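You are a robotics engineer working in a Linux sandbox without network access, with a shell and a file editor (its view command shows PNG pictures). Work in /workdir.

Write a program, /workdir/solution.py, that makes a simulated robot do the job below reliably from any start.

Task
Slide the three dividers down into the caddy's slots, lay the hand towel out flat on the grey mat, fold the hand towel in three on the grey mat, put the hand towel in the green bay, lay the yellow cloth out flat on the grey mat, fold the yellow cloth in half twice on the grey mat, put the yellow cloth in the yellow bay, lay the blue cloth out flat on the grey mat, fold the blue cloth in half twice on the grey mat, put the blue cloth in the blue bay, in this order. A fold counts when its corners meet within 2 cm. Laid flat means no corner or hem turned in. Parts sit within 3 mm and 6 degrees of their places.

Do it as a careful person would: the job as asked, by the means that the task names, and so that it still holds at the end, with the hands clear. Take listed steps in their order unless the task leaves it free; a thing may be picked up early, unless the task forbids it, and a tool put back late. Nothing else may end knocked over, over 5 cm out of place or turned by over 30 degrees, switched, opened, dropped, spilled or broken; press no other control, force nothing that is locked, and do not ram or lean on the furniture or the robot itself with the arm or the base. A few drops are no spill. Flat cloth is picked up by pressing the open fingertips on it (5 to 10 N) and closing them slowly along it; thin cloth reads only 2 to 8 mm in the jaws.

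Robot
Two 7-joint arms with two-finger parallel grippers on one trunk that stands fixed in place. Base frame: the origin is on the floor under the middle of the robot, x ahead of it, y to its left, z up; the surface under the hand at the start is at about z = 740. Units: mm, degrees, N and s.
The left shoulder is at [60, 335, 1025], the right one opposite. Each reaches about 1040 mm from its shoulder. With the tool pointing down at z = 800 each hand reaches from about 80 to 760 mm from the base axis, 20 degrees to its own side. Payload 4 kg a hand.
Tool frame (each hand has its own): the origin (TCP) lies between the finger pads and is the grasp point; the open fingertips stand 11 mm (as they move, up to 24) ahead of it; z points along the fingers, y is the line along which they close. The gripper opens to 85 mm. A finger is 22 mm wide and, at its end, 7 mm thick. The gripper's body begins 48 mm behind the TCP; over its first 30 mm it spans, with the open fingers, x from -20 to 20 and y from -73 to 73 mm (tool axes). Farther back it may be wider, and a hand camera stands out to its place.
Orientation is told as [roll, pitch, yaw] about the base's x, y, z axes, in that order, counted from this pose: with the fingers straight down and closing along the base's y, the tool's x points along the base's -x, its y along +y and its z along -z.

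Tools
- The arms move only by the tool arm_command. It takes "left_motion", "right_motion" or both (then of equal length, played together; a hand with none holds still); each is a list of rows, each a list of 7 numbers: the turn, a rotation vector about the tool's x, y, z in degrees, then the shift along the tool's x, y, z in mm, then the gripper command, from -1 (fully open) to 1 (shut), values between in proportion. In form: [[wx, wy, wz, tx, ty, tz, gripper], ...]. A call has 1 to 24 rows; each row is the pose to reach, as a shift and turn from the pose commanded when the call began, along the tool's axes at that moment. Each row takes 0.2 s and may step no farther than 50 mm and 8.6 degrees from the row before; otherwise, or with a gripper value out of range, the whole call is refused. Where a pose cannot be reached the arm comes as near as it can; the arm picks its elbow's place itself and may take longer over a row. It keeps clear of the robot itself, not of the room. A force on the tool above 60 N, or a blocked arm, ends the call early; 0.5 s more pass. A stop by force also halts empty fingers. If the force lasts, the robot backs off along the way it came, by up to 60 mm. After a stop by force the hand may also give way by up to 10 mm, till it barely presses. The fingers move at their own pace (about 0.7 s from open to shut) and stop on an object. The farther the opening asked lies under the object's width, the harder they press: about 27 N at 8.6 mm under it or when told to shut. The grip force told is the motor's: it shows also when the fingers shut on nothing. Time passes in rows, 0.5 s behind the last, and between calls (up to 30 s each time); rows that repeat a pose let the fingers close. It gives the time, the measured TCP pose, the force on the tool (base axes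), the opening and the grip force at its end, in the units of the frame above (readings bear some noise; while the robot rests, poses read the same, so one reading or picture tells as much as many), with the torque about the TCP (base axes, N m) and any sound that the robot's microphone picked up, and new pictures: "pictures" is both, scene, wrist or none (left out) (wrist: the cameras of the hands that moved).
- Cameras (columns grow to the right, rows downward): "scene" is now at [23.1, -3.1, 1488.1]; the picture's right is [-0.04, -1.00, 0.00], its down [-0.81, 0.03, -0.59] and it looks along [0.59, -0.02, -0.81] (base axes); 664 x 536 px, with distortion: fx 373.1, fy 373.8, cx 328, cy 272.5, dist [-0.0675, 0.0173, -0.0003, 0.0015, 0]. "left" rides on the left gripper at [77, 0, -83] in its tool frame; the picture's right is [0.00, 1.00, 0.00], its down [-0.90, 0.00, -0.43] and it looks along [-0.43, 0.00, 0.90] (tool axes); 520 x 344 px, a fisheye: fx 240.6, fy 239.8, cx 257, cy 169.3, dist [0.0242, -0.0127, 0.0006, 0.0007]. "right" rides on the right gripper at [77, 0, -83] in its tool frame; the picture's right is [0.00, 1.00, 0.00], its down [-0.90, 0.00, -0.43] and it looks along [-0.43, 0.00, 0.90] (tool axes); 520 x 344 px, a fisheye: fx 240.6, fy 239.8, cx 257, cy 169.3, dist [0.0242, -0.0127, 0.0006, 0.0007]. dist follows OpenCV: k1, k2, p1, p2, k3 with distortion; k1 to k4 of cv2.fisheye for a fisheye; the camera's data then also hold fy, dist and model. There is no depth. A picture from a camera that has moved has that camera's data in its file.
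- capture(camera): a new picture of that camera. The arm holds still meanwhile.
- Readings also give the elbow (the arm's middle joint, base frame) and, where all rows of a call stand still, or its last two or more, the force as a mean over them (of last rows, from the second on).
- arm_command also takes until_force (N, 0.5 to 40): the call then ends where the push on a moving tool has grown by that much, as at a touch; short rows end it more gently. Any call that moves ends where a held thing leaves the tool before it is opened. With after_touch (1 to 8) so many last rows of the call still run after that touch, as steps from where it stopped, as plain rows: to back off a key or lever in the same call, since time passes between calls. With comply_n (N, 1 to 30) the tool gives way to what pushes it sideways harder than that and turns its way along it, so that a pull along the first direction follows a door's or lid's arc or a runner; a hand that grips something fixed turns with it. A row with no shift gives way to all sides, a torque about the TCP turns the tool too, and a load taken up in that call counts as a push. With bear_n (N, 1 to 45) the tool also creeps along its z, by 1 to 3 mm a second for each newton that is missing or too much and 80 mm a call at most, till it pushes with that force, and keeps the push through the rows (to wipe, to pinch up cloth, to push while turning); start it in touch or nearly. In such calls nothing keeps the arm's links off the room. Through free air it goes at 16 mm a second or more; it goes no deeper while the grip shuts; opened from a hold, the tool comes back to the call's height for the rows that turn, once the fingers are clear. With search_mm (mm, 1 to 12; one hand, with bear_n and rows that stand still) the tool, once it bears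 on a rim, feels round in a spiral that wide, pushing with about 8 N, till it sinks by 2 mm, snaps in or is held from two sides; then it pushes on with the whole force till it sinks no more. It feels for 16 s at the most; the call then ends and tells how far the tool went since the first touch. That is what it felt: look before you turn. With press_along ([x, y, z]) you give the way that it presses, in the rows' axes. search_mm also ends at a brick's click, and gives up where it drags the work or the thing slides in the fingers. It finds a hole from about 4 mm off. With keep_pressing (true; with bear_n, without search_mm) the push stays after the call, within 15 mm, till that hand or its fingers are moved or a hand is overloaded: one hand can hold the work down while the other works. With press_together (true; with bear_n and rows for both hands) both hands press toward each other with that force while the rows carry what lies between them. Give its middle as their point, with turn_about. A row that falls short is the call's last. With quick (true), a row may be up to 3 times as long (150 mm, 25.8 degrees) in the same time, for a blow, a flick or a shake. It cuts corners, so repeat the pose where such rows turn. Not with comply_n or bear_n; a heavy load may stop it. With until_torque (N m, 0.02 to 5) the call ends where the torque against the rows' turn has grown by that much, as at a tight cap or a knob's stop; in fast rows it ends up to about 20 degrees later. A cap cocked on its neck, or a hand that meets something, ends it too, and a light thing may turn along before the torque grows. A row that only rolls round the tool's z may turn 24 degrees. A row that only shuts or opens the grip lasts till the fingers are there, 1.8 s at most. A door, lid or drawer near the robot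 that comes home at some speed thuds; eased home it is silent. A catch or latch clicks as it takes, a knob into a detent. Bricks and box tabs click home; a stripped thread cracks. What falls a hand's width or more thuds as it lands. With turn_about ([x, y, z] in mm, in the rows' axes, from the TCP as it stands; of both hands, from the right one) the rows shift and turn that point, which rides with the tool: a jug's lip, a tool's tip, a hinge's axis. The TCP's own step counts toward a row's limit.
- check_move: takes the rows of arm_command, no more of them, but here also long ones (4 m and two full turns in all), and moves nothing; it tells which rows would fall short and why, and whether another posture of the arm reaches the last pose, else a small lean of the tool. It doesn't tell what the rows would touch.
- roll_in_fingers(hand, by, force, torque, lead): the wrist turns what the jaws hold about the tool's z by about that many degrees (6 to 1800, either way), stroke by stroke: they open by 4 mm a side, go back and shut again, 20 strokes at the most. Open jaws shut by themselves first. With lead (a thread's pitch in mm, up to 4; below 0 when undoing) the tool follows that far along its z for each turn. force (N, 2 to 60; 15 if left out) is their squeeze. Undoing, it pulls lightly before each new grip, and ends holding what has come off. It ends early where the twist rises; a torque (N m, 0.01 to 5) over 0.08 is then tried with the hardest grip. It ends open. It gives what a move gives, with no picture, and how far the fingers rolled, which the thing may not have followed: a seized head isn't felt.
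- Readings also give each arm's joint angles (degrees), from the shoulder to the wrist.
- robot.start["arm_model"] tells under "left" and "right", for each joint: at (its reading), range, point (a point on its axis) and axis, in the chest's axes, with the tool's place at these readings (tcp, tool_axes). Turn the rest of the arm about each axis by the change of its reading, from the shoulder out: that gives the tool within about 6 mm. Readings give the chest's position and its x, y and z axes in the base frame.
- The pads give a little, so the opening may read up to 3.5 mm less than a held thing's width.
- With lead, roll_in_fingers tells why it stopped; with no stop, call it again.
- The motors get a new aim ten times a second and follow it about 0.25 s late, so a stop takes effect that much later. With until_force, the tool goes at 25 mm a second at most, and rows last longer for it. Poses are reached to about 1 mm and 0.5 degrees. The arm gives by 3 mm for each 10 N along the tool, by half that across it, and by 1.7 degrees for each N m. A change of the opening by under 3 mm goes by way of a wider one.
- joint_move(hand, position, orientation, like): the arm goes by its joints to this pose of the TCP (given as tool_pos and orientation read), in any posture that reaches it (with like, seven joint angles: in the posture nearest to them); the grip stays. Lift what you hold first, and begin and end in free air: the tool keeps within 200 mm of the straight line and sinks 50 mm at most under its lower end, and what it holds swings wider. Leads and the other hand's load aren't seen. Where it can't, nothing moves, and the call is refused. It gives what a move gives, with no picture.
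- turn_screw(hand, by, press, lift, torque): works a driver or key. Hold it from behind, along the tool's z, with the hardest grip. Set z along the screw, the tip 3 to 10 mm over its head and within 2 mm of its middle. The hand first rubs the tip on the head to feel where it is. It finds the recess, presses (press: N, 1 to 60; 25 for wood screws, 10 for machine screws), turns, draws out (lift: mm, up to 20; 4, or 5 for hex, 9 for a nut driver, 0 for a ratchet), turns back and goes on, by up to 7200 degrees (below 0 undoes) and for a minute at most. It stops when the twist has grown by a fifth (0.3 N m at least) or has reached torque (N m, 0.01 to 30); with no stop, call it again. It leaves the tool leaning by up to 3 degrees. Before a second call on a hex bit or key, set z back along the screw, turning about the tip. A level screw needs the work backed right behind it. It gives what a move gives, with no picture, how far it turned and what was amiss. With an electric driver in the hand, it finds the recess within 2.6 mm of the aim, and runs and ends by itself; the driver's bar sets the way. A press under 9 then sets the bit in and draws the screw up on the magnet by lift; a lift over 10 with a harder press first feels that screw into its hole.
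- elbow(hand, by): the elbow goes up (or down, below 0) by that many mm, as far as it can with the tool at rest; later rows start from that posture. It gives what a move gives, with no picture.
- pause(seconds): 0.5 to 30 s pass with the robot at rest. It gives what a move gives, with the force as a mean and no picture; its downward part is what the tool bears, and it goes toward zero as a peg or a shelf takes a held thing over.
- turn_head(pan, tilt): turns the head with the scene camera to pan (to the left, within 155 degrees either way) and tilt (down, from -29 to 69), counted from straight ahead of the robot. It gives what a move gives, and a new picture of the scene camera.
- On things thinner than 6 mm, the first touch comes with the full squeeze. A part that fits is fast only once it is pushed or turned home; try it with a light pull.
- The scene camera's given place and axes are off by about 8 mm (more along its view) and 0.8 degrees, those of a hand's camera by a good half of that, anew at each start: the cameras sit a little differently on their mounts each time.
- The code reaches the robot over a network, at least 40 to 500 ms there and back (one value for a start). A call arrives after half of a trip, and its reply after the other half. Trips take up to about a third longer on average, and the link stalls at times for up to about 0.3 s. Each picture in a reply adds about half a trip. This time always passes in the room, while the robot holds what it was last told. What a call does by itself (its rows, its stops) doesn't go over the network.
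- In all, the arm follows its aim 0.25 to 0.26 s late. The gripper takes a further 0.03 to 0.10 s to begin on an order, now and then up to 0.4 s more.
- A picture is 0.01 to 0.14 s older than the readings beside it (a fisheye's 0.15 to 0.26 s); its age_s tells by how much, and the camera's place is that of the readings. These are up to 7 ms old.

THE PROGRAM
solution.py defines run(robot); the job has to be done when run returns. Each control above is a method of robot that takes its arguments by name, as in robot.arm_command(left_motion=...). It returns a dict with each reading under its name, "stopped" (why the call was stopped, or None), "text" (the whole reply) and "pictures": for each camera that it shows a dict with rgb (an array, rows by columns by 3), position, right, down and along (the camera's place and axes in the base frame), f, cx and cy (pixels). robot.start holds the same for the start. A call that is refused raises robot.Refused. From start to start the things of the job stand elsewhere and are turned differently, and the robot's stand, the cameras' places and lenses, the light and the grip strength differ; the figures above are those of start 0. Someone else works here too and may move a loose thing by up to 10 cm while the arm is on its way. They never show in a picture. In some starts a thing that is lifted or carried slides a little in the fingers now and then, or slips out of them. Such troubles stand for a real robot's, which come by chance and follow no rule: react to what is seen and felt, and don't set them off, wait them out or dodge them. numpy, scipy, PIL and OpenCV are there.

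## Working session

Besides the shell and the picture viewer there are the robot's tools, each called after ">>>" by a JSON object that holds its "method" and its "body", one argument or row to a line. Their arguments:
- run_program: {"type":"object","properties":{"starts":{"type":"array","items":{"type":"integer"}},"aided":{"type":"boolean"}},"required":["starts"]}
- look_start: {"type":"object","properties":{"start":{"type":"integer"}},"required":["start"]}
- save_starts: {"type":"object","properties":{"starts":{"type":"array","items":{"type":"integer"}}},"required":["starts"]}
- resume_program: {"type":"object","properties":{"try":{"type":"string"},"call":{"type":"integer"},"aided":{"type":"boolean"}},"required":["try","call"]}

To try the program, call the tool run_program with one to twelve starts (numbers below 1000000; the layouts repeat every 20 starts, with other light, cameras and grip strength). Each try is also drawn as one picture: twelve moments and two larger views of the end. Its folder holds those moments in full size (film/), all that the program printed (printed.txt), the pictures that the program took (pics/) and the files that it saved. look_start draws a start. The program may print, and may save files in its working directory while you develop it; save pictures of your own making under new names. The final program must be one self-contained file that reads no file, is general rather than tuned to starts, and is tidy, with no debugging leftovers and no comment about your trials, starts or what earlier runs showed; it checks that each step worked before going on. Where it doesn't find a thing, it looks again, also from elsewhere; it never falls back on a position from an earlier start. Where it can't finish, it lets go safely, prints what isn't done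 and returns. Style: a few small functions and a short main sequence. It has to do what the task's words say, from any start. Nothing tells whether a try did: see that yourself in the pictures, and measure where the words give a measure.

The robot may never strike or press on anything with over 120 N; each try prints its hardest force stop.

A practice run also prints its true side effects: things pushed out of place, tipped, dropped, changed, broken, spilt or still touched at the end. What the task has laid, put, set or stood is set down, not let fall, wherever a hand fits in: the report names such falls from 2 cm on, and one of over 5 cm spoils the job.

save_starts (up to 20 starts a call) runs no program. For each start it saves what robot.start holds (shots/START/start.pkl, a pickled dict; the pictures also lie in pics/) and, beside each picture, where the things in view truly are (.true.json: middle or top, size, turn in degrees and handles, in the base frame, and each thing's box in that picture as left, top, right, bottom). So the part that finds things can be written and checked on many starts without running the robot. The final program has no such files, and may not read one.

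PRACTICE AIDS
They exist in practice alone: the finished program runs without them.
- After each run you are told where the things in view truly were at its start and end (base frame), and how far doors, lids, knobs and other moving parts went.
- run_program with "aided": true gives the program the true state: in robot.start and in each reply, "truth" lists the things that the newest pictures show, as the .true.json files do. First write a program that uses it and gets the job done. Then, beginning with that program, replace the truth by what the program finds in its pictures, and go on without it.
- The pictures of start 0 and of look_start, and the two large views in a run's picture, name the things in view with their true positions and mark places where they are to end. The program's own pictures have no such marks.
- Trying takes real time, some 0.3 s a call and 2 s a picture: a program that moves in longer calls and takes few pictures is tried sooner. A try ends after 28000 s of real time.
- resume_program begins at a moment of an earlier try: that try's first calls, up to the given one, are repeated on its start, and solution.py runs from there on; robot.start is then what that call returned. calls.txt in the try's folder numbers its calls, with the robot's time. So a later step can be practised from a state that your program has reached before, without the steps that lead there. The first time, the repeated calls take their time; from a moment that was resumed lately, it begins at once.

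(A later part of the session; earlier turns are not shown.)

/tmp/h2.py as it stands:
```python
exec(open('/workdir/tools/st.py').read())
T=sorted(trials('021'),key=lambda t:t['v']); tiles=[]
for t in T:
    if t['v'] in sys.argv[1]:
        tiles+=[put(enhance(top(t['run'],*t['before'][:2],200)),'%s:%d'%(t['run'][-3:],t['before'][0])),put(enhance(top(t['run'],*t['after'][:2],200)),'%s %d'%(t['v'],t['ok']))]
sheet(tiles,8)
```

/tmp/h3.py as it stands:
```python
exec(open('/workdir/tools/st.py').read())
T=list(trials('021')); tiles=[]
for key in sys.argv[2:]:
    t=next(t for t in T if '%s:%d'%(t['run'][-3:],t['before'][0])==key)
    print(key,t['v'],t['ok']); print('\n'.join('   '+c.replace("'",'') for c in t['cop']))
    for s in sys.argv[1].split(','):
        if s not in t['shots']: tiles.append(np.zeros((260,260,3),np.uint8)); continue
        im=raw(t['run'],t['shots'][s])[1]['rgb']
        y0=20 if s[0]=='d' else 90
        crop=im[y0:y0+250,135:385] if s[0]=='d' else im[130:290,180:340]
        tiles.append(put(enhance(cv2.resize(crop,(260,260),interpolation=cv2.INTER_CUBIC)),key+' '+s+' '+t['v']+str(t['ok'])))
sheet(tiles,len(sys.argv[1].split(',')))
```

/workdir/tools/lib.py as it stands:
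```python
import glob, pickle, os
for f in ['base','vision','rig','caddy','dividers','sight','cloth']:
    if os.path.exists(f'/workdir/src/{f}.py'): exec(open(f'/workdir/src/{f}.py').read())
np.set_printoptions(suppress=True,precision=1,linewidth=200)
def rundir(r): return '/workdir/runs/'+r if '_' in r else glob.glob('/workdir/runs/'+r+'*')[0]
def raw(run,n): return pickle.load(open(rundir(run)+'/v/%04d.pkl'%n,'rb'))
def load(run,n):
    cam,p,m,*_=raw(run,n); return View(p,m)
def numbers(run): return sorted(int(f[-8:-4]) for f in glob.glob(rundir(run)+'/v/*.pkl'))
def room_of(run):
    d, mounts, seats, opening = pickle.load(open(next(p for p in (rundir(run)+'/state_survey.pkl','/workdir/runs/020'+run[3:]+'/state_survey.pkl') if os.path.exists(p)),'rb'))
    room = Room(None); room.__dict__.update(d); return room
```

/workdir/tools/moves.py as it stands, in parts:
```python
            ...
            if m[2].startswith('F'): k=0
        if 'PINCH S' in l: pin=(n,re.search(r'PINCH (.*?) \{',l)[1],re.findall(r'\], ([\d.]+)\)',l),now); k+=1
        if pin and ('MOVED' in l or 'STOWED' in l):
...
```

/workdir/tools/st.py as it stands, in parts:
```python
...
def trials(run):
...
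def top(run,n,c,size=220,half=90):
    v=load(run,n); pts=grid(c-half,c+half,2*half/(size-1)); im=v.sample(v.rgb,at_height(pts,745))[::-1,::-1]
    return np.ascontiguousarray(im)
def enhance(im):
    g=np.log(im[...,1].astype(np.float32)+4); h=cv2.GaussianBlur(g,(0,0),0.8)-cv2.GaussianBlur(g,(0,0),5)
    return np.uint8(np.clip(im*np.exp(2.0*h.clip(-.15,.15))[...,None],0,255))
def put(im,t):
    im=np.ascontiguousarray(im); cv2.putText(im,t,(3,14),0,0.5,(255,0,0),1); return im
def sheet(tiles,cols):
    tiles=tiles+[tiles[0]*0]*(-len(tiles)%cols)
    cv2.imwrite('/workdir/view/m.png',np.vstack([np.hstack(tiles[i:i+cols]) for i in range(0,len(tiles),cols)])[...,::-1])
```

>>> {"method": "run_program", "body": {
  "starts": [513,514,515,516,517,518,519,520,521,522,523,524]
}}

```text
start 513: the program ran to its end; ended at 1192 s after 464 calls; force stops 0; side effects: none; picture: runs/022_start513/film.png
truly, at the start (base frame, mm): divider middle [635.0, 330.0, 759.0], turned -85.0 degrees; divider middle [673.0, 333.0, 759.0], turned -85.0 degrees; divider middle [711.0, 336.0, 759.0], turned -85.0 degrees; hand towel middle [724.0, 56.0, 756.0]; grey mat top [660.0, -40.0, 740.0], turned 90.0 degrees; green bay top [531.0, -165.0, 744.0], turned -90.0 degrees; yellow cloth middle [752.0, -295.0, 760.0]; yellow bay top [366.0, -255.0, 744.0], turned -90.0 degrees; blue cloth middle [697.0, -147.0, 759.0]; blue bay top [366.0, -75.0, 744.0], turned -90.0 degrees; control knob middle [541.0, 687.0, 752.0], turned -90.0 degrees; control knob middle [541.0, 743.0, 752.0], turned -90.0 degrees; cloth caddy middle [442.0, -165.0, 757.0], turned -90.0 degrees; fuse middle [595.0, 678.0, 753.0], turned -90.0 degrees; relay middle [607.0, 743.0, 761.0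], turned -75.0 degrees; fuse middle [637.0, 678.0, 753.0], turned -90.0 degrees
truly, at the end (base frame, mm): divider middle [635.0, 330.0, 759.0], turned -85.0 degrees; divider middle [673.0, 333.0, 759.0], turned -85.0 degrees; divider middle [711.0, 336.0, 759.0], turned -85.0 degrees; hand towel middle [724.0, 56.0, 756.0]; grey mat top [660.0, -40.0, 740.0], turned 90.0 degrees; green bay top [531.0, -165.0, 744.0], turned -90.0 degrees; yellow cloth middle [752.0, -295.0, 760.0]; yellow bay top [366.0, -255.0, 744.0], turned -90.0 degrees; blue cloth middle [427.0, 210.0, 747.0]; blue bay top [366.0, -75.0, 744.0], turned -90.0 degrees; divider holder middle [673.0, 333.0, 748.0], turned -85.0 degrees; cloth caddy middle [442.0, -165.0, 757.0], turned -90.0 degrees

start 514: the program ran to its end; ended at 1059 s after 461 calls; force stops 0; side effects: none; picture: runs/022_start514/film.png
truly, at the start (base frame, mm): divider middle [631.0, 387.0, 759.0], turned -104.0 degrees; divider middle [668.0, 378.0, 759.0], turned -104.0 degrees; divider middle [704.0, 369.0, 759.0], turned -104.0 degrees; hand towel middle [724.0, 56.0, 756.0]; grey mat top [660.0, -40.0, 740.0], turned 90.0 degrees; green bay top [531.0, -165.0, 744.0], turned -90.0 degrees; yellow cloth middle [752.0, -295.0, 760.0]; yellow bay top [366.0, -255.0, 744.0], turned -90.0 degrees; blue cloth middle [697.0, -147.0, 759.0]; blue bay top [366.0, -75.0, 744.0], turned -90.0 degrees; cloth caddy middle [442.0, -165.0, 757.0], turned -90.0 degrees; orange t-shirt middle [396.0, -517.0, 766.0]; shirt basket middle [520.0, -525.0, 765.0], turned -90.0 degrees; orange t-shirt middle [635.0, -509.0, 770.0]
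truly, at the end (base frame, mm): divider middle [631.0, 387.0, 759.0], turned -104.0 degrees; divider middle [668.0, 378.0, 759.0], turned -104.0 degrees; divider middle [704.0, 369.0, 759.0], turned -104.0 degrees; hand towel middle [724.0, 56.0, 756.0]; grey mat top [660.0, -40.0, 740.0], turned 90.0 degrees; green bay top [531.0, -165.0, 744.0], turned -90.0 degrees; yellow cloth middle [445.0, 327.0, 751.0]; yellow bay top [366.0, -255.0, 744.0], turned -90.0 degrees; blue cloth middle [697.0, -147.0, 759.0]; blue bay top [366.0, -75.0, 744.0], turned -90.0 degrees; cloth caddy middle [442.0, -165.0, 757.0], turned -90.0 degrees; divider holder middle [668.0, 378.0, 748.0], turned -104.0 degrees; control knob middle [541.0, 687.0, 752.0], turned -90.0 degrees; fuse middle [595.0, 678.0, 753.0], turned -90.0 degrees; fuse middle [637.0, 678.0, 753.0], turned -90.0 degrees; control knob middle [541.0, 743.0, 752.0], turned -90.0 degrees

start 515: the program ran to its end; ended at 1087 s after 425 calls; force stops 0; side effects: none; picture: runs/022_start515/film.png
truly, at the start (base frame, mm): divider middle [636.0, 349.0, 759.0], turned -64.0 degrees; divider middle [670.0, 366.0, 759.0], turned -64.0 degrees; divider middle [704.0, 382.0, 759.0], turned -64.0 degrees; hand towel middle [724.0, 56.0, 756.0]; grey mat top [660.0, -40.0, 740.0], turned 90.0 degrees; green bay top [531.0, -165.0, 744.0], turned -90.0 degrees; yellow cloth middle [752.0, -295.0, 760.0]; yellow bay top [366.0, -255.0, 744.0], turned -90.0 degrees; blue cloth middle [697.0, -147.0, 759.0]; blue bay top [366.0, -75.0, 744.0], turned -90.0 degrees; cloth caddy middle [442.0, -165.0, 757.0], turned -90.0 degrees; divider holder middle [670.0, 366.0, 748.0], turned -64.0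 degrees; orange t-shirt middle [396.0, -517.0, 766.0]
truly, at the end (base frame, mm): divider middle [636.0, 349.0, 759.0], turned -64.0 degrees; divider middle [670.0, 366.0, 759.0], turned -64.0 degrees; divider middle [704.0, 382.0, 759.0], turned -64.0 degrees; hand towel middle [724.0, 56.0, 756.0]; grey mat top [660.0, -40.0, 740.0], turned 90.0 degrees; yellow cloth middle [752.0, -295.0, 760.0]; yellow bay top [366.0, -255.0, 744.0], turned -90.0 degrees; blue cloth middle [439.0, 241.0, 742.0]; blue bay top [366.0, -75.0, 744.0], turned -90.0 degrees; cloth caddy middle [442.0, -165.0, 757.0], turned -90.0 degrees; divider holder middle [670.0, 366.0, 748.0], turned -64.0 degrees

start 516: the program ran to its end; ended at 1064 s after 432 calls; force stops 0; side effects: none; picture: runs/022_start516/film.png
truly, at the start (base frame, mm): divider middle [636.0, 394.0, 759.0], turned -101.0 degrees; divider middle [673.0, 387.0, 759.0], turned -101.0 degrees; divider middle [710.0, 380.0, 759.0], turned -101.0 degrees; hand towel middle [724.0, 56.0, 756.0]; grey mat top [660.0, -40.0, 740.0], turned 90.0 degrees; green bay top [531.0, -165.0, 744.0], turned -90.0 degrees; yellow cloth middle [752.0, -295.0, 760.0]; yellow bay top [366.0, -255.0, 744.0], turned -90.0 degrees; blue cloth middle [697.0, -147.0, 759.0]; blue bay top [366.0, -75.0, 744.0], turned -90.0 degrees; control knob middle [541.0, 687.0, 752.0], turned -90.0 degrees; control knob middle [541.0, 743.0, 752.0], turned -90.0 degrees; cloth caddy middle [442.0, -165.0, 757.0], turned -90.0 degrees; orange t-shirt middle [635.0, -509.0, 770.0]; fuse middle [595.0, 678.0, 753.0], turned -90.0 degrees; relay middle [607.0, 743.0, 761.0], turned -75.0 degrees
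truly, at the end (base frame, mm): divider middle [636.0, 394.0, 759.0], turned -101.0 degrees; divider middle [673.0, 387.0, 759.0], turned -101.0 degrees; divider middle [710.0, 380.0, 759.0], turned -101.0 degrees; hand towel middle [724.0, 56.0, 756.0]; grey mat top [660.0, -40.0, 740.0], turned 90.0 degrees; green bay top [531.0, -165.0, 744.0], turned -90.0 degrees; yellow cloth middle [444.0, 206.0, 745.0]; yellow bay top [366.0, -255.0, 744.0], turned -90.0 degrees; blue cloth middle [697.0, -147.0, 759.0]; blue bay top [366.0, -75.0, 744.0], turned -90.0 degrees; cloth caddy middle [442.0, -165.0, 757.0], turned -90.0 degrees; divider holder middle [673.0, 387.0, 748.0], turned -101.0 degrees

start 517: the program ran to its end; ended at 1112 s after 461 calls; force stops 0; side effects: none; picture: runs/022_start517/film.png
truly, at the start (base frame, mm): divider middle [633.0, 316.0, 759.0], turned -81.0 degrees; divider middle [671.0, 322.0, 759.0], turned -81.0 degrees; divider middle [708.0, 328.0, 759.0], turned -81.0 degrees; hand towel middle [724.0, 56.0, 756.0]; grey mat top [660.0, -40.0, 740.0], turned 90.0 degrees; green bay top [532.0, -165.0, 744.0], turned -90.0 degrees; yellow cloth middle [753.0, -295.0, 760.0]; yellow bay top [366.0, -255.0, 744.0], turned -90.0 degrees; blue cloth middle [697.0, -147.0, 759.0]; blue bay top [366.0, -75.0, 744.0], turned -90.0 degrees; cloth caddy middle [442.0, -165.0, 757.0], turned -90.0 degrees; orange t-shirt middle [635.0, -509.0, 770.0]; orange t-shirt middle [396.0, -517.0, 766.0]; shirt basket middle [520.0, -525.0, 765.0], turned -90.0 degrees; divider holder middle [671.0, 322.0, 748.0], turned -81.0 degrees
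truly, at the end (base frame, mm): divider middle [633.0, 316.0, 759.0], turned -81.0 degrees; divider middle [671.0, 322.0, 759.0], turned -81.0 degrees; divider middle [708.0, 328.0, 759.0], turned -81.0 degrees; hand towel middle [724.0, 56.0, 756.0]; grey mat top [660.0, -40.0, 740.0], turned 90.0 degrees; green bay top [532.0, -165.0, 744.0], turned -90.0 degrees; yellow cloth middle [753.0, -295.0, 760.0]; yellow bay top [366.0, -255.0, 744.0], turned -90.0 degrees; blue cloth middle [383.0, 333.0, 757.0]; blue bay top [366.0, -75.0, 744.0], turned -90.0 degrees; divider holder middle [671.0, 322.0, 748.0], turned -81.0 degrees; control knob middle [541.0, 687.0, 752.0], turned -90.0 degrees; fuse middle [595.0, 678.0, 753.0], turned -90.0 degrees; fuse middle [637.0, 678.0, 753.0], turned -90.0 degrees; control knob middle [541.0, 743.0, 752.0], turned -90.0 degrees; fuse middle [679.0, 678.0, 753.0], turned -90.0 degrees

start 518: the program ran to its end; ended at 1062 s after 414 calls; force stops 0; side effects: none; picture: runs/022_start518/film.png
truly, at the start (base frame, mm): divider middle [639.0, 343.0, 759.0], turned -115.0 degrees; divider middle [673.0, 327.0, 759.0], turned -115.0 degrees; divider middle [708.0, 311.0, 759.0], turned -115.0 degrees; hand towel middle [724.0, 56.0, 756.0]; grey mat top [660.0, -40.0, 740.0], turned 90.0 degrees; green bay top [532.0, -165.0, 744.0], turned -90.0 degrees; yellow cloth middle [753.0, -295.0, 760.0]; yellow bay top [366.0, -255.0, 744.0], turned -90.0 degrees; blue cloth middle [697.0, -147.0, 759.0]; blue bay top [366.0, -75.0, 744.0], turned -90.0 degrees; cloth caddy middle [442.0, -165.0, 757.0], turned -90.0 degrees; orange t-shirt middle [396.0, -517.0, 766.0]; divider holder middle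 [673.0, 327.0, 748.0], turned -115.0 degrees; shirt basket middle [520.0, -525.0, 765.0], turned -90.0 degrees; orange t-shirt middle [635.0, -509.0, 770.0]
truly, at the end (base frame, mm): divider middle [639.0, 343.0, 759.0], turned -115.0 degrees; divider middle [673.0, 327.0, 759.0], turned -115.0 degrees; divider middle [708.0, 311.0, 759.0], turned -115.0 degrees; hand towel middle [724.0, 56.0, 756.0]; grey mat top [660.0, -40.0, 740.0], turned 90.0 degrees; green bay top [532.0, -165.0, 744.0], turned -90.0 degrees; yellow cloth middle [406.0, 222.0, 747.0]; yellow bay top [366.0, -255.0, 744.0], turned -90.0 degrees; blue cloth middle [697.0, -147.0, 759.0]; blue bay top [366.0, -75.0, 744.0], turned -90.0 degrees; divider holder middle [673.0, 327.0, 748.0], turned -115.0 degrees; cloth caddy middle [442.0, -165.0, 757.0], turned -90.0 degrees

start 519: the program ran to its end; ended at 1186 s after 482 calls; force stops 1, the hardest at 60 N; side effects: none; picture: runs/022_start519/film.png
truly, at the start (base frame, mm): divider middle [628.0, 388.0, 759.0], turned -114.0 degrees; divider middle [663.0, 372.0, 759.0], turned -114.0 degrees; divider middle [697.0, 357.0, 759.0], turned -114.0 degrees; hand towel middle [724.0, 56.0, 756.0]; grey mat top [660.0, -40.0, 740.0], turned 90.0 degrees; green bay top [531.0, -165.0, 744.0], turned -90.0 degrees; yellow cloth middle [752.0, -295.0, 760.0]; yellow bay top [366.0, -255.0, 744.0], turned -90.0 degrees; blue cloth middle [697.0, -147.0, 759.0]; blue bay top [366.0, -75.0, 744.0], turned -90.0 degrees; cloth caddy middle [442.0, -165.0, 757.0], turned -90.0 degrees; divider holder middle [663.0, 372.0, 748.0], turned -114.0 degrees
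truly, at the end (base frame, mm): divider middle [628.0, 388.0, 759.0], turned -114.0 degrees; divider middle [663.0, 372.0, 759.0], turned -114.0 degrees; divider middle [697.0, 357.0, 759.0], turned -114.0 degrees; hand towel middle [724.0, 56.0, 756.0]; grey mat top [660.0, -40.0, 740.0], turned 90.0 degrees; green bay top [531.0, -165.0, 744.0], turned -90.0 degrees; yellow cloth middle [752.0, -295.0, 760.0]; yellow bay top [366.0, -255.0, 744.0], turned -90.0 degrees; blue cloth middle [408.0, 190.0, 746.0]; blue bay top [366.0, -75.0, 744.0], turned -90.0 degrees; cloth caddy middle [442.0, -165.0, 757.0], turned -90.0 degrees; divider holder middle [663.0, 372.0, 748.0], turned -114.0 degrees; orange t-shirt middle [396.0, -517.0, 766.0]; shirt basket middle [520.0, -525.0, 765.0], turned -90.0 degrees; orange t-shirt middle [635.0, -509.0, 770.0]

start 520: the program ran to its end; ended at 1119 s after 443 calls; force stops 0; side effects: none; picture: runs/022_start520/film.png
truly, at the start (base frame, mm): divider middle [626.0, 309.0, 759.0], turned -86.0 degrees; divider middle [664.0, 311.0, 759.0], turned -86.0 degrees; divider middle [702.0, 314.0, 759.0], turned -86.0 degrees; hand towel middle [724.0, 56.0, 756.0]; grey mat top [660.0, -40.0, 740.0], turned 90.0 degrees; green bay top [532.0, -165.0, 744.0], turned -90.0 degrees; yellow cloth middle [753.0, -295.0, 760.0]; yellow bay top [366.0, -255.0, 744.0], turned -90.0 degrees; blue cloth middle [697.0, -147.0, 759.0]; blue bay top [366.0, -75.0, 744.0], turned -90.0 degrees; divider holder middle [664.0, 311.0, 748.0], turned -86.0 degrees; cloth caddy middle [442.0, -165.0, 757.0], turned -90.0 degrees; orange t-shirt middle [396.0, -517.0, 766.0]; shirt basket middle [520.0, -525.0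, 765.0], turned -90.0 degrees; orange t-shirt middle [635.0, -509.0, 770.0]
truly, at the end (base frame, mm): divider middle [626.0, 309.0, 759.0], turned -86.0 degrees; divider middle [664.0, 311.0, 759.0], turned -86.0 degrees; divider middle [702.0, 314.0, 759.0], turned -86.0 degrees; hand towel middle [724.0, 56.0, 756.0]; grey mat top [660.0, -40.0, 740.0], turned 90.0 degrees; green bay top [532.0, -165.0, 744.0], turned -90.0 degrees; yellow cloth middle [444.0, 372.0, 757.0]; yellow bay top [366.0, -255.0, 744.0], turned -90.0 degrees; blue cloth middle [697.0, -147.0, 759.0]; blue bay top [366.0, -75.0, 744.0], turned -90.0 degrees; cloth caddy middle [442.0, -165.0, 757.0], turned -90.0 degrees; divider holder middle [664.0, 311.0, 748.0], turned -86.0 degrees; orange t-shirt middle [396.0, -517.0, 766.0]; shirt basket middle [520.0, -525.0, 765.0], turned -90.0 degrees; orange t-shirt middle [635.0, -509.0, 770.0]

start 521: the program ran to its end; ended at 1090 s after 416 calls; force stops 0; side effects: none; picture: runs/022_start521/film.png
truly, at the start (base frame, mm): divider middle [627.0, 328.0, 759.0], turned -86.0 degrees; divider middle [665.0, 331.0, 759.0], turned -86.0 degrees; divider middle [703.0, 334.0, 759.0], turned -86.0 degrees; hand towel middle [724.0, 56.0, 756.0]; grey mat top [660.0, -40.0, 740.0], turned 90.0 degrees; green bay top [532.0, -165.0, 744.0], turned -90.0 degrees; yellow cloth middle [753.0, -295.0, 760.0]; yellow bay top [366.0, -255.0, 744.0], turned -90.0 degrees; blue cloth middle [697.0, -147.0, 759.0]; blue bay top [366.0, -75.0, 744.0], turned -90.0 degrees; divider holder middle [665.0, 331.0, 748.0], turned -86.0 degrees; cloth caddy middle [442.0, -165.0, 757.0], turned -90.0 degrees; orange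 t-shirt middle [396.0, -517.0, 766.0]; shirt basket middle [520.0, -525.0, 765.0], turned -90.0 degrees; orange t-shirt middle [635.0, -509.0, 770.0]
truly, at the end (base frame, mm): divider middle [627.0, 328.0, 759.0], turned -86.0 degrees; divider middle [665.0, 331.0, 759.0], turned -86.0 degrees; divider middle [703.0, 334.0, 759.0], turned -86.0 degrees; hand towel middle [724.0, 56.0, 756.0]; grey mat top [660.0, -40.0, 740.0], turned 90.0 degrees; green bay top [532.0, -165.0, 744.0], turned -90.0 degrees; yellow cloth middle [753.0, -295.0, 760.0]; yellow bay top [366.0, -255.0, 744.0], turned -90.0 degrees; blue cloth middle [433.0, 388.0, 753.0]; blue bay top [366.0, -75.0, 744.0], turned -90.0 degrees; cloth caddy middle [442.0, -165.0, 757.0], turned -90.0 degrees; divider holder middle [665.0, 331.0, 748.0], turned -86.0 degrees; control knob middle [541.0, 743.0, 752.0], turned -90.0 degrees; fuse middle [679.0, 678.0, 753.0], turned -90.0 degrees; orange t-shirt middle [396.0, -517.0, 766.0]; relay middle [669.0, 743.0, 761.0], turned -165.0 degrees

start 522: the program ran to its end; ended at 1075 s after 483 calls; force stops 0; side effects: none; picture: runs/022_start522/film.png
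truly, at the start (base frame, mm): divider middle [631.0, 372.0, 759.0], turned -91.0 degrees; divider middle [669.0, 372.0, 759.0], turned -91.0 degrees; divider middle [707.0, 371.0, 759.0], turned -91.0 degrees; hand towel middle [724.0, 56.0, 756.0]; grey mat top [660.0, -40.0, 740.0], turned 90.0 degrees; green bay top [531.0, -165.0, 744.0], turned -90.0 degrees; yellow cloth middle [752.0, -295.0, 760.0]; yellow bay top [366.0, -255.0, 744.0], turned -90.0 degrees; blue cloth middle [697.0, -147.0, 759.0]; blue bay top [366.0, -75.0, 744.0], turned -90.0 degrees; cloth caddy middle [442.0, -165.0, 757.0], turned -90.0 degrees; orange t-shirt middle [635.0, -509.0, 770.0]; divider holder middle [669.0, 372.0, 748.0], turned -91.0 degrees; shirt basket middle [520.0, -525.0, 765.0], turned -90.0 degrees; orange t-shirt middle [396.0, -517.0, 766.0]
truly, at the end (base frame, mm): divider middle [631.0, 372.0, 759.0], turned -91.0 degrees; divider middle [669.0, 372.0, 759.0], turned -91.0 degrees; divider middle [707.0, 371.0, 759.0], turned -91.0 degrees; hand towel middle [724.0, 56.0, 756.0]; grey mat top [660.0, -40.0, 740.0], turned 90.0 degrees; green bay top [531.0, -165.0, 744.0], turned -90.0 degrees; yellow cloth middle [405.0, 249.0, 743.0]; yellow bay top [366.0, -255.0, 744.0], turned -90.0 degrees; blue cloth middle [697.0, -147.0, 759.0]; blue bay top [366.0, -75.0, 744.0], turned -90.0 degrees; divider holder middle [669.0, 372.0, 748.0], turned -91.0 degrees; cloth caddy middle [442.0, -165.0, 757.0], turned -90.0 degrees

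start 523: the program ran to its end; ended at 1054 s after 425 calls; force stops 0; side effects: caddy was pushed out of place; picture: runs/022_start523/film.png
truly, at the start (base frame, mm): divider middle [582.0, 263.0, 759.0], turned -87.0 degrees; divider middle [620.0, 264.0, 759.0], turned -87.0 degrees; divider middle [658.0, 266.0, 759.0], turned -87.0 degrees; hand towel middle [674.0, 6.0, 756.0]; grey mat top [610.0, -90.0, 740.0], turned 90.0 degrees; green bay top [482.0, -215.0, 744.0], turned -90.0 degrees; yellow cloth middle [703.0, -345.0, 760.0]; yellow bay top [316.0, -305.0, 744.0], turned -90.0 degrees; blue cloth middle [647.0, -197.0, 759.0]; blue bay top [316.0, -125.0, 744.0], turned -90.0 degrees; divider holder middle [620.0, 264.0, 748.0], turned -87.0 degrees; cloth caddy middle [392.0, -215.0, 757.0], turned -90.0 degrees; orange t-shirt middle [585.0, -559.0, 770.0]; shirt basket middle [470.0, -575.0, 765.0], turned -90.0 degrees; orange t-shirt middle [346.0, -567.0, 766.0]
truly, at the end (base frame, mm): divider middle [582.0, 263.0, 759.0], turned -87.0 degrees; divider middle [620.0, 264.0, 759.0], turned -87.0 degrees; divider middle [658.0, 266.0, 759.0], turned -87.0 degrees; hand towel middle [673.0, 7.0, 752.0]; grey mat top [610.0, -90.0, 740.0], turned 90.0 degrees; green bay top [537.0, -174.0, 755.0], turned -104.0 degrees; yellow cloth middle [703.0, -345.0, 760.0]; yellow bay top [354.0, -219.0, 748.0], turned -104.0 degrees; blue cloth middle [413.0, 358.0, 746.0]; blue bay top [399.0, -45.0, 749.0], turned -104.0 degrees; control knob middle [491.0, 637.0, 752.0], turned -90.0 degrees; cloth caddy middle [449.0, -151.0, 764.0], turned -104.0 degrees; fuse middle [587.0, 628.0, 753.0], turned -90.0 degrees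; fuse middle [629.0, 628.0, 753.0], turned -90.0 degrees; divider holder middle [620.0, 264.0, 748.0], turned -87.0 degrees; relay middle [619.0, 693.0, 761.0], turned -165.0 degrees

start 524: the program ran to its end; ended at 1068 s after 447 calls; force stops 0; side effects: none; picture: runs/022_start524/film.png
truly, at the start (base frame, mm): divider middle [628.0, 347.0, 759.0], turned -113.0 degrees; divider middle [663.0, 332.0, 759.0], turned -113.0 degrees; divider middle [698.0, 317.0, 759.0], turned -113.0 degrees; hand towel middle [724.0, 56.0, 756.0]; grey mat top [660.0, -40.0, 740.0], turned 90.0 degrees; green bay top [532.0, -165.0, 744.0], turned -90.0 degrees; yellow cloth middle [753.0, -295.0, 760.0]; yellow bay top [366.0, -255.0, 744.0], turned -90.0 degrees; blue cloth middle [697.0, -147.0, 759.0]; blue bay top [366.0, -75.0, 744.0], turned -90.0 degrees; cloth caddy middle [442.0, -165.0, 757.0], turned -90.0 degrees; orange t-shirt middle [635.0, -509.0, 770.0]; shirt basket middle [520.0, -525.0, 765.0], turned -90.0 degrees; orange t-shirt middle [396.0, -517.0, 766.0]; divider holder middle [663.0, 332.0, 748.0], turned -113.0 degrees
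truly, at the end (base frame, mm): divider middle [628.0, 347.0, 759.0], turned -113.0 degrees; divider middle [663.0, 332.0, 759.0], turned -113.0 degrees; divider middle [698.0, 317.0, 759.0], turned -113.0 degrees; hand towel middle [724.0, 56.0, 756.0]; grey mat top [660.0, -40.0, 740.0], turned 90.0 degrees; green bay top [532.0, -165.0, 744.0], turned -90.0 degrees; yellow cloth middle [398.0, 197.0, 744.0]; yellow bay top [366.0, -255.0, 744.0], turned -90.0 degrees; blue cloth middle [697.0, -147.0, 759.0]; blue bay top [366.0, -75.0, 744.0], turned -90.0 degrees; divider holder middle [663.0, 332.0, 748.0], turned -113.0 degrees; cloth caddy middle [442.0, -165.0, 757.0], turned -90.0 degrees
```

```bash
cd /workdir; cat runs/022_*/stack.txt | sort | uniq -c; python3 tools/seq.py 022 | sed 's/!cloth_is_not_i /!/g; s/\[[0-9 ]*\//[/g' | cut -c1-900; sed -i "s/trials('021')/trials(os.environ.get('R','022'))/" /tmp/h2.py /tmp/h3.py; python3 /tmp/h2.py TU
```

```text
      4 N 0
      1 N 1
      8 S 0
     25 S 1
      3 T 0
      6 U 0
      1 U 1
513 
   blue@22 21.29:51:99/5<F1>51[5]<F2>26[9]<S N>26[23].24:37.38:73:80:99/5<F1>50[3]<F2>26[6]<S S>26[4]<S S>26[4]<S S>26[5]<S S>26[6].!26.46:39:65:!arms_are_in_ea 65.40:50:97/6<F1>51[5]<F2>27[6]<S S>28[25] :
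514 
   yellow@13 24.35:47:96/4<F1>49[5]<F2>27[4]<S T>21[23].30:35:54:64:96/6<F1>50[4]<F2>!43[8].!28:37.!38:47:41.41:65:!62:97/4<F1>50[4]<F2>26[5]<S S>27[6]<S S>26[8]<S S>26[7]<S S>27[7].!34 .
515 
   blue@14 21.33:72:94/26<A>98/9<F1>50[7]<F2>27[6]<S T>20[15]:42:42:44:45:!38.33:57:88<A>98/6<F1>50[5]<F2>27[21].26.33:29:34.54:56:71:!77 :
516 
   yellow@22 25.46:80:!68:!64:85:97/5<F1>49[5]<F2>27[9]<S N>27[14].35:97/5<F1>50[5]<F2>24[28].25.21.25.24.30.!30.!33.!33.!29.36:28.37:54.!51:!39:48 :
517 
   blue@13 21.35:91<A>73:82:90<A>97/10<F1>50[6]<F2>26[4]<S S>26[6]<S S>26[6]<S U>26[14].32:!34:45.47.30.36.32:89<A>89<A>96/15<s>96/8<A>!55:87<A>99/10<F1>51[5]<F2>26[6]<S S>28[16]:!cloth_is_not_i
518 
   yellow@15 25.29:34:53:69:98/6<F1>50[3]<F2>26[3]<S S>26[4]<S U>24[8]<S U>25[7]<S S>26[14].47:49:39.34.30:43:36:77:87<A>98/12<F1>50[8]<F2>28[12]<S S>32[22]:80 :
519 
   blue@14 21.34:64:99/3<F1>50[3]<F2>26[3]<S S>26[3]<S N>24[15]<S U>24[14]<S U>29[24]:25:36.38.38.57:98/3<F1>51[4]<F2>25[4]<S T>25[15].34.36.!something_hard 26.35.33:60:85:96/17<A>98/6<F1>50[6]<F2>26[2]<S N>26[5]<S S>
520 
   yellow@14 24.36:46:!48:42:48.37:51:47:52:39.41.48:74:88<A>97/14<s>96/15<A>97/11<F1>51[6]<F2>27[9]<S S>28[15].!25.35.51:56:98/13<F1>50[5]<F2>27[8]<S S>25[17] .
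521 
   blue@14 21.29:41:56:98/6<F1>51[6]<F2>29[14]<S N>27[14]<S S>25[16].25.31.49.58:83:94/10<A>94/26<A>100/9<F1>51[3]<F2>26[5]<S S>27[15]:31:!32:41:44.37.42:28 .
522 
   yellow@13 24.30:62:75:!63:77:!70:98/4<F1>50[4]<F2>26[3]<S S>26[8]<S S>27[9]<S S>27[8]<S S>26[6].44:45:95/7<F1>50[4]<F2>26[4]<S S>27[7]<S S>27[5]<S S>27[4]<S S>27[2].41:38.28.30.37:73:93/10<A>95/7<A>
523 
   blue@14 21.29:42:69:76:99/7<F1>50[5]<F2>26[4]<S S>26[4]<S S>26[8]<S U>28[24]:49:48:!43:63:95/6<A>96/5<F1>50[11].!26.47.56:52:62:94/9<s>94/6<A>99/6<F1>49[9].!48 .
524 
   yellow@14 24.38.40:41:73:!71:93<A>98/7<F1>50[10]<F2>26[9]<S S>27[8]<S S>26[6]<S U>22[17]:33:44:97/5<F1>50[6]<F2>27[13]<S S>26[18]:!24.41:55:65:89<A>97/10<F1>50[7]<F2>27[6].38.60 :
```

View /workdir/view/m.png

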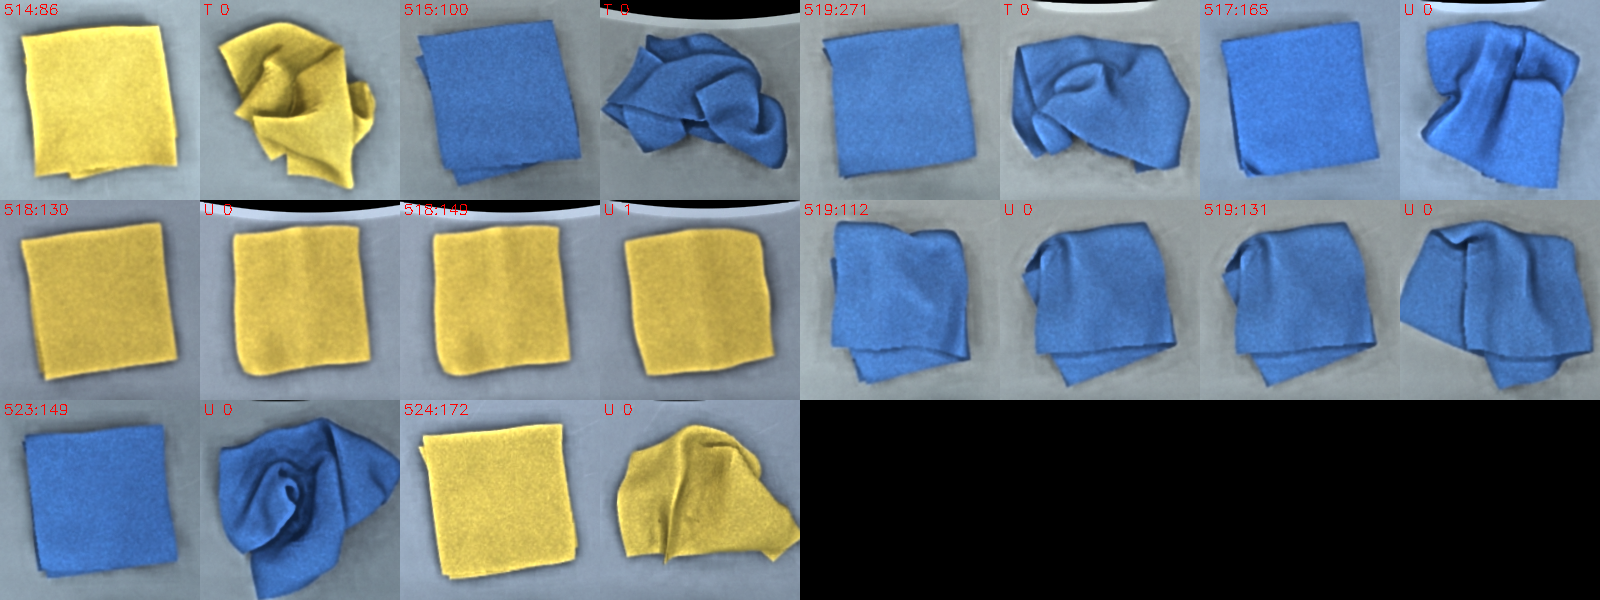

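```bash
cd /workdir; cat > /tmp/h6.py <<'E'
exec(open('/workdir/tools/st.py').read())
tiles=[]; last=None
for t in trials('022'):
    if t['v']=='S':
        w=re.search(r'\], ([\d.]+)\)',[c for c in t['cop'] if 'PINCH' in c][-1])[1]; h=re.search(r'\[([\d.]+)',t['cop'][-1])[1]
        roll=re.search(r', (-?[\d.]+), -?[\d.]+\]',[c for c in t['cop'] if 'PINCH' in c][-1])[1]
        if last!=(t['run'],t['before'][0]): 
            b=put(enhance(top(t['run'],*t['before'][:2],176)),'%s:%d'%(t['run'][-3:],t['before'][0])); b[:,:5]=255; tiles.append(b)
        tiles.append(put(enhance(top(t['run'],*t['after'][:2],176)),'%d %s>%s r%s %d'%(t['after'][0],w,h,roll[:-2],t['ok']))); last=(t['run'],t['after'][0])
sheet(tiles,9)
E
python3 /tmp/h6.py
```

```text
(no output)
```

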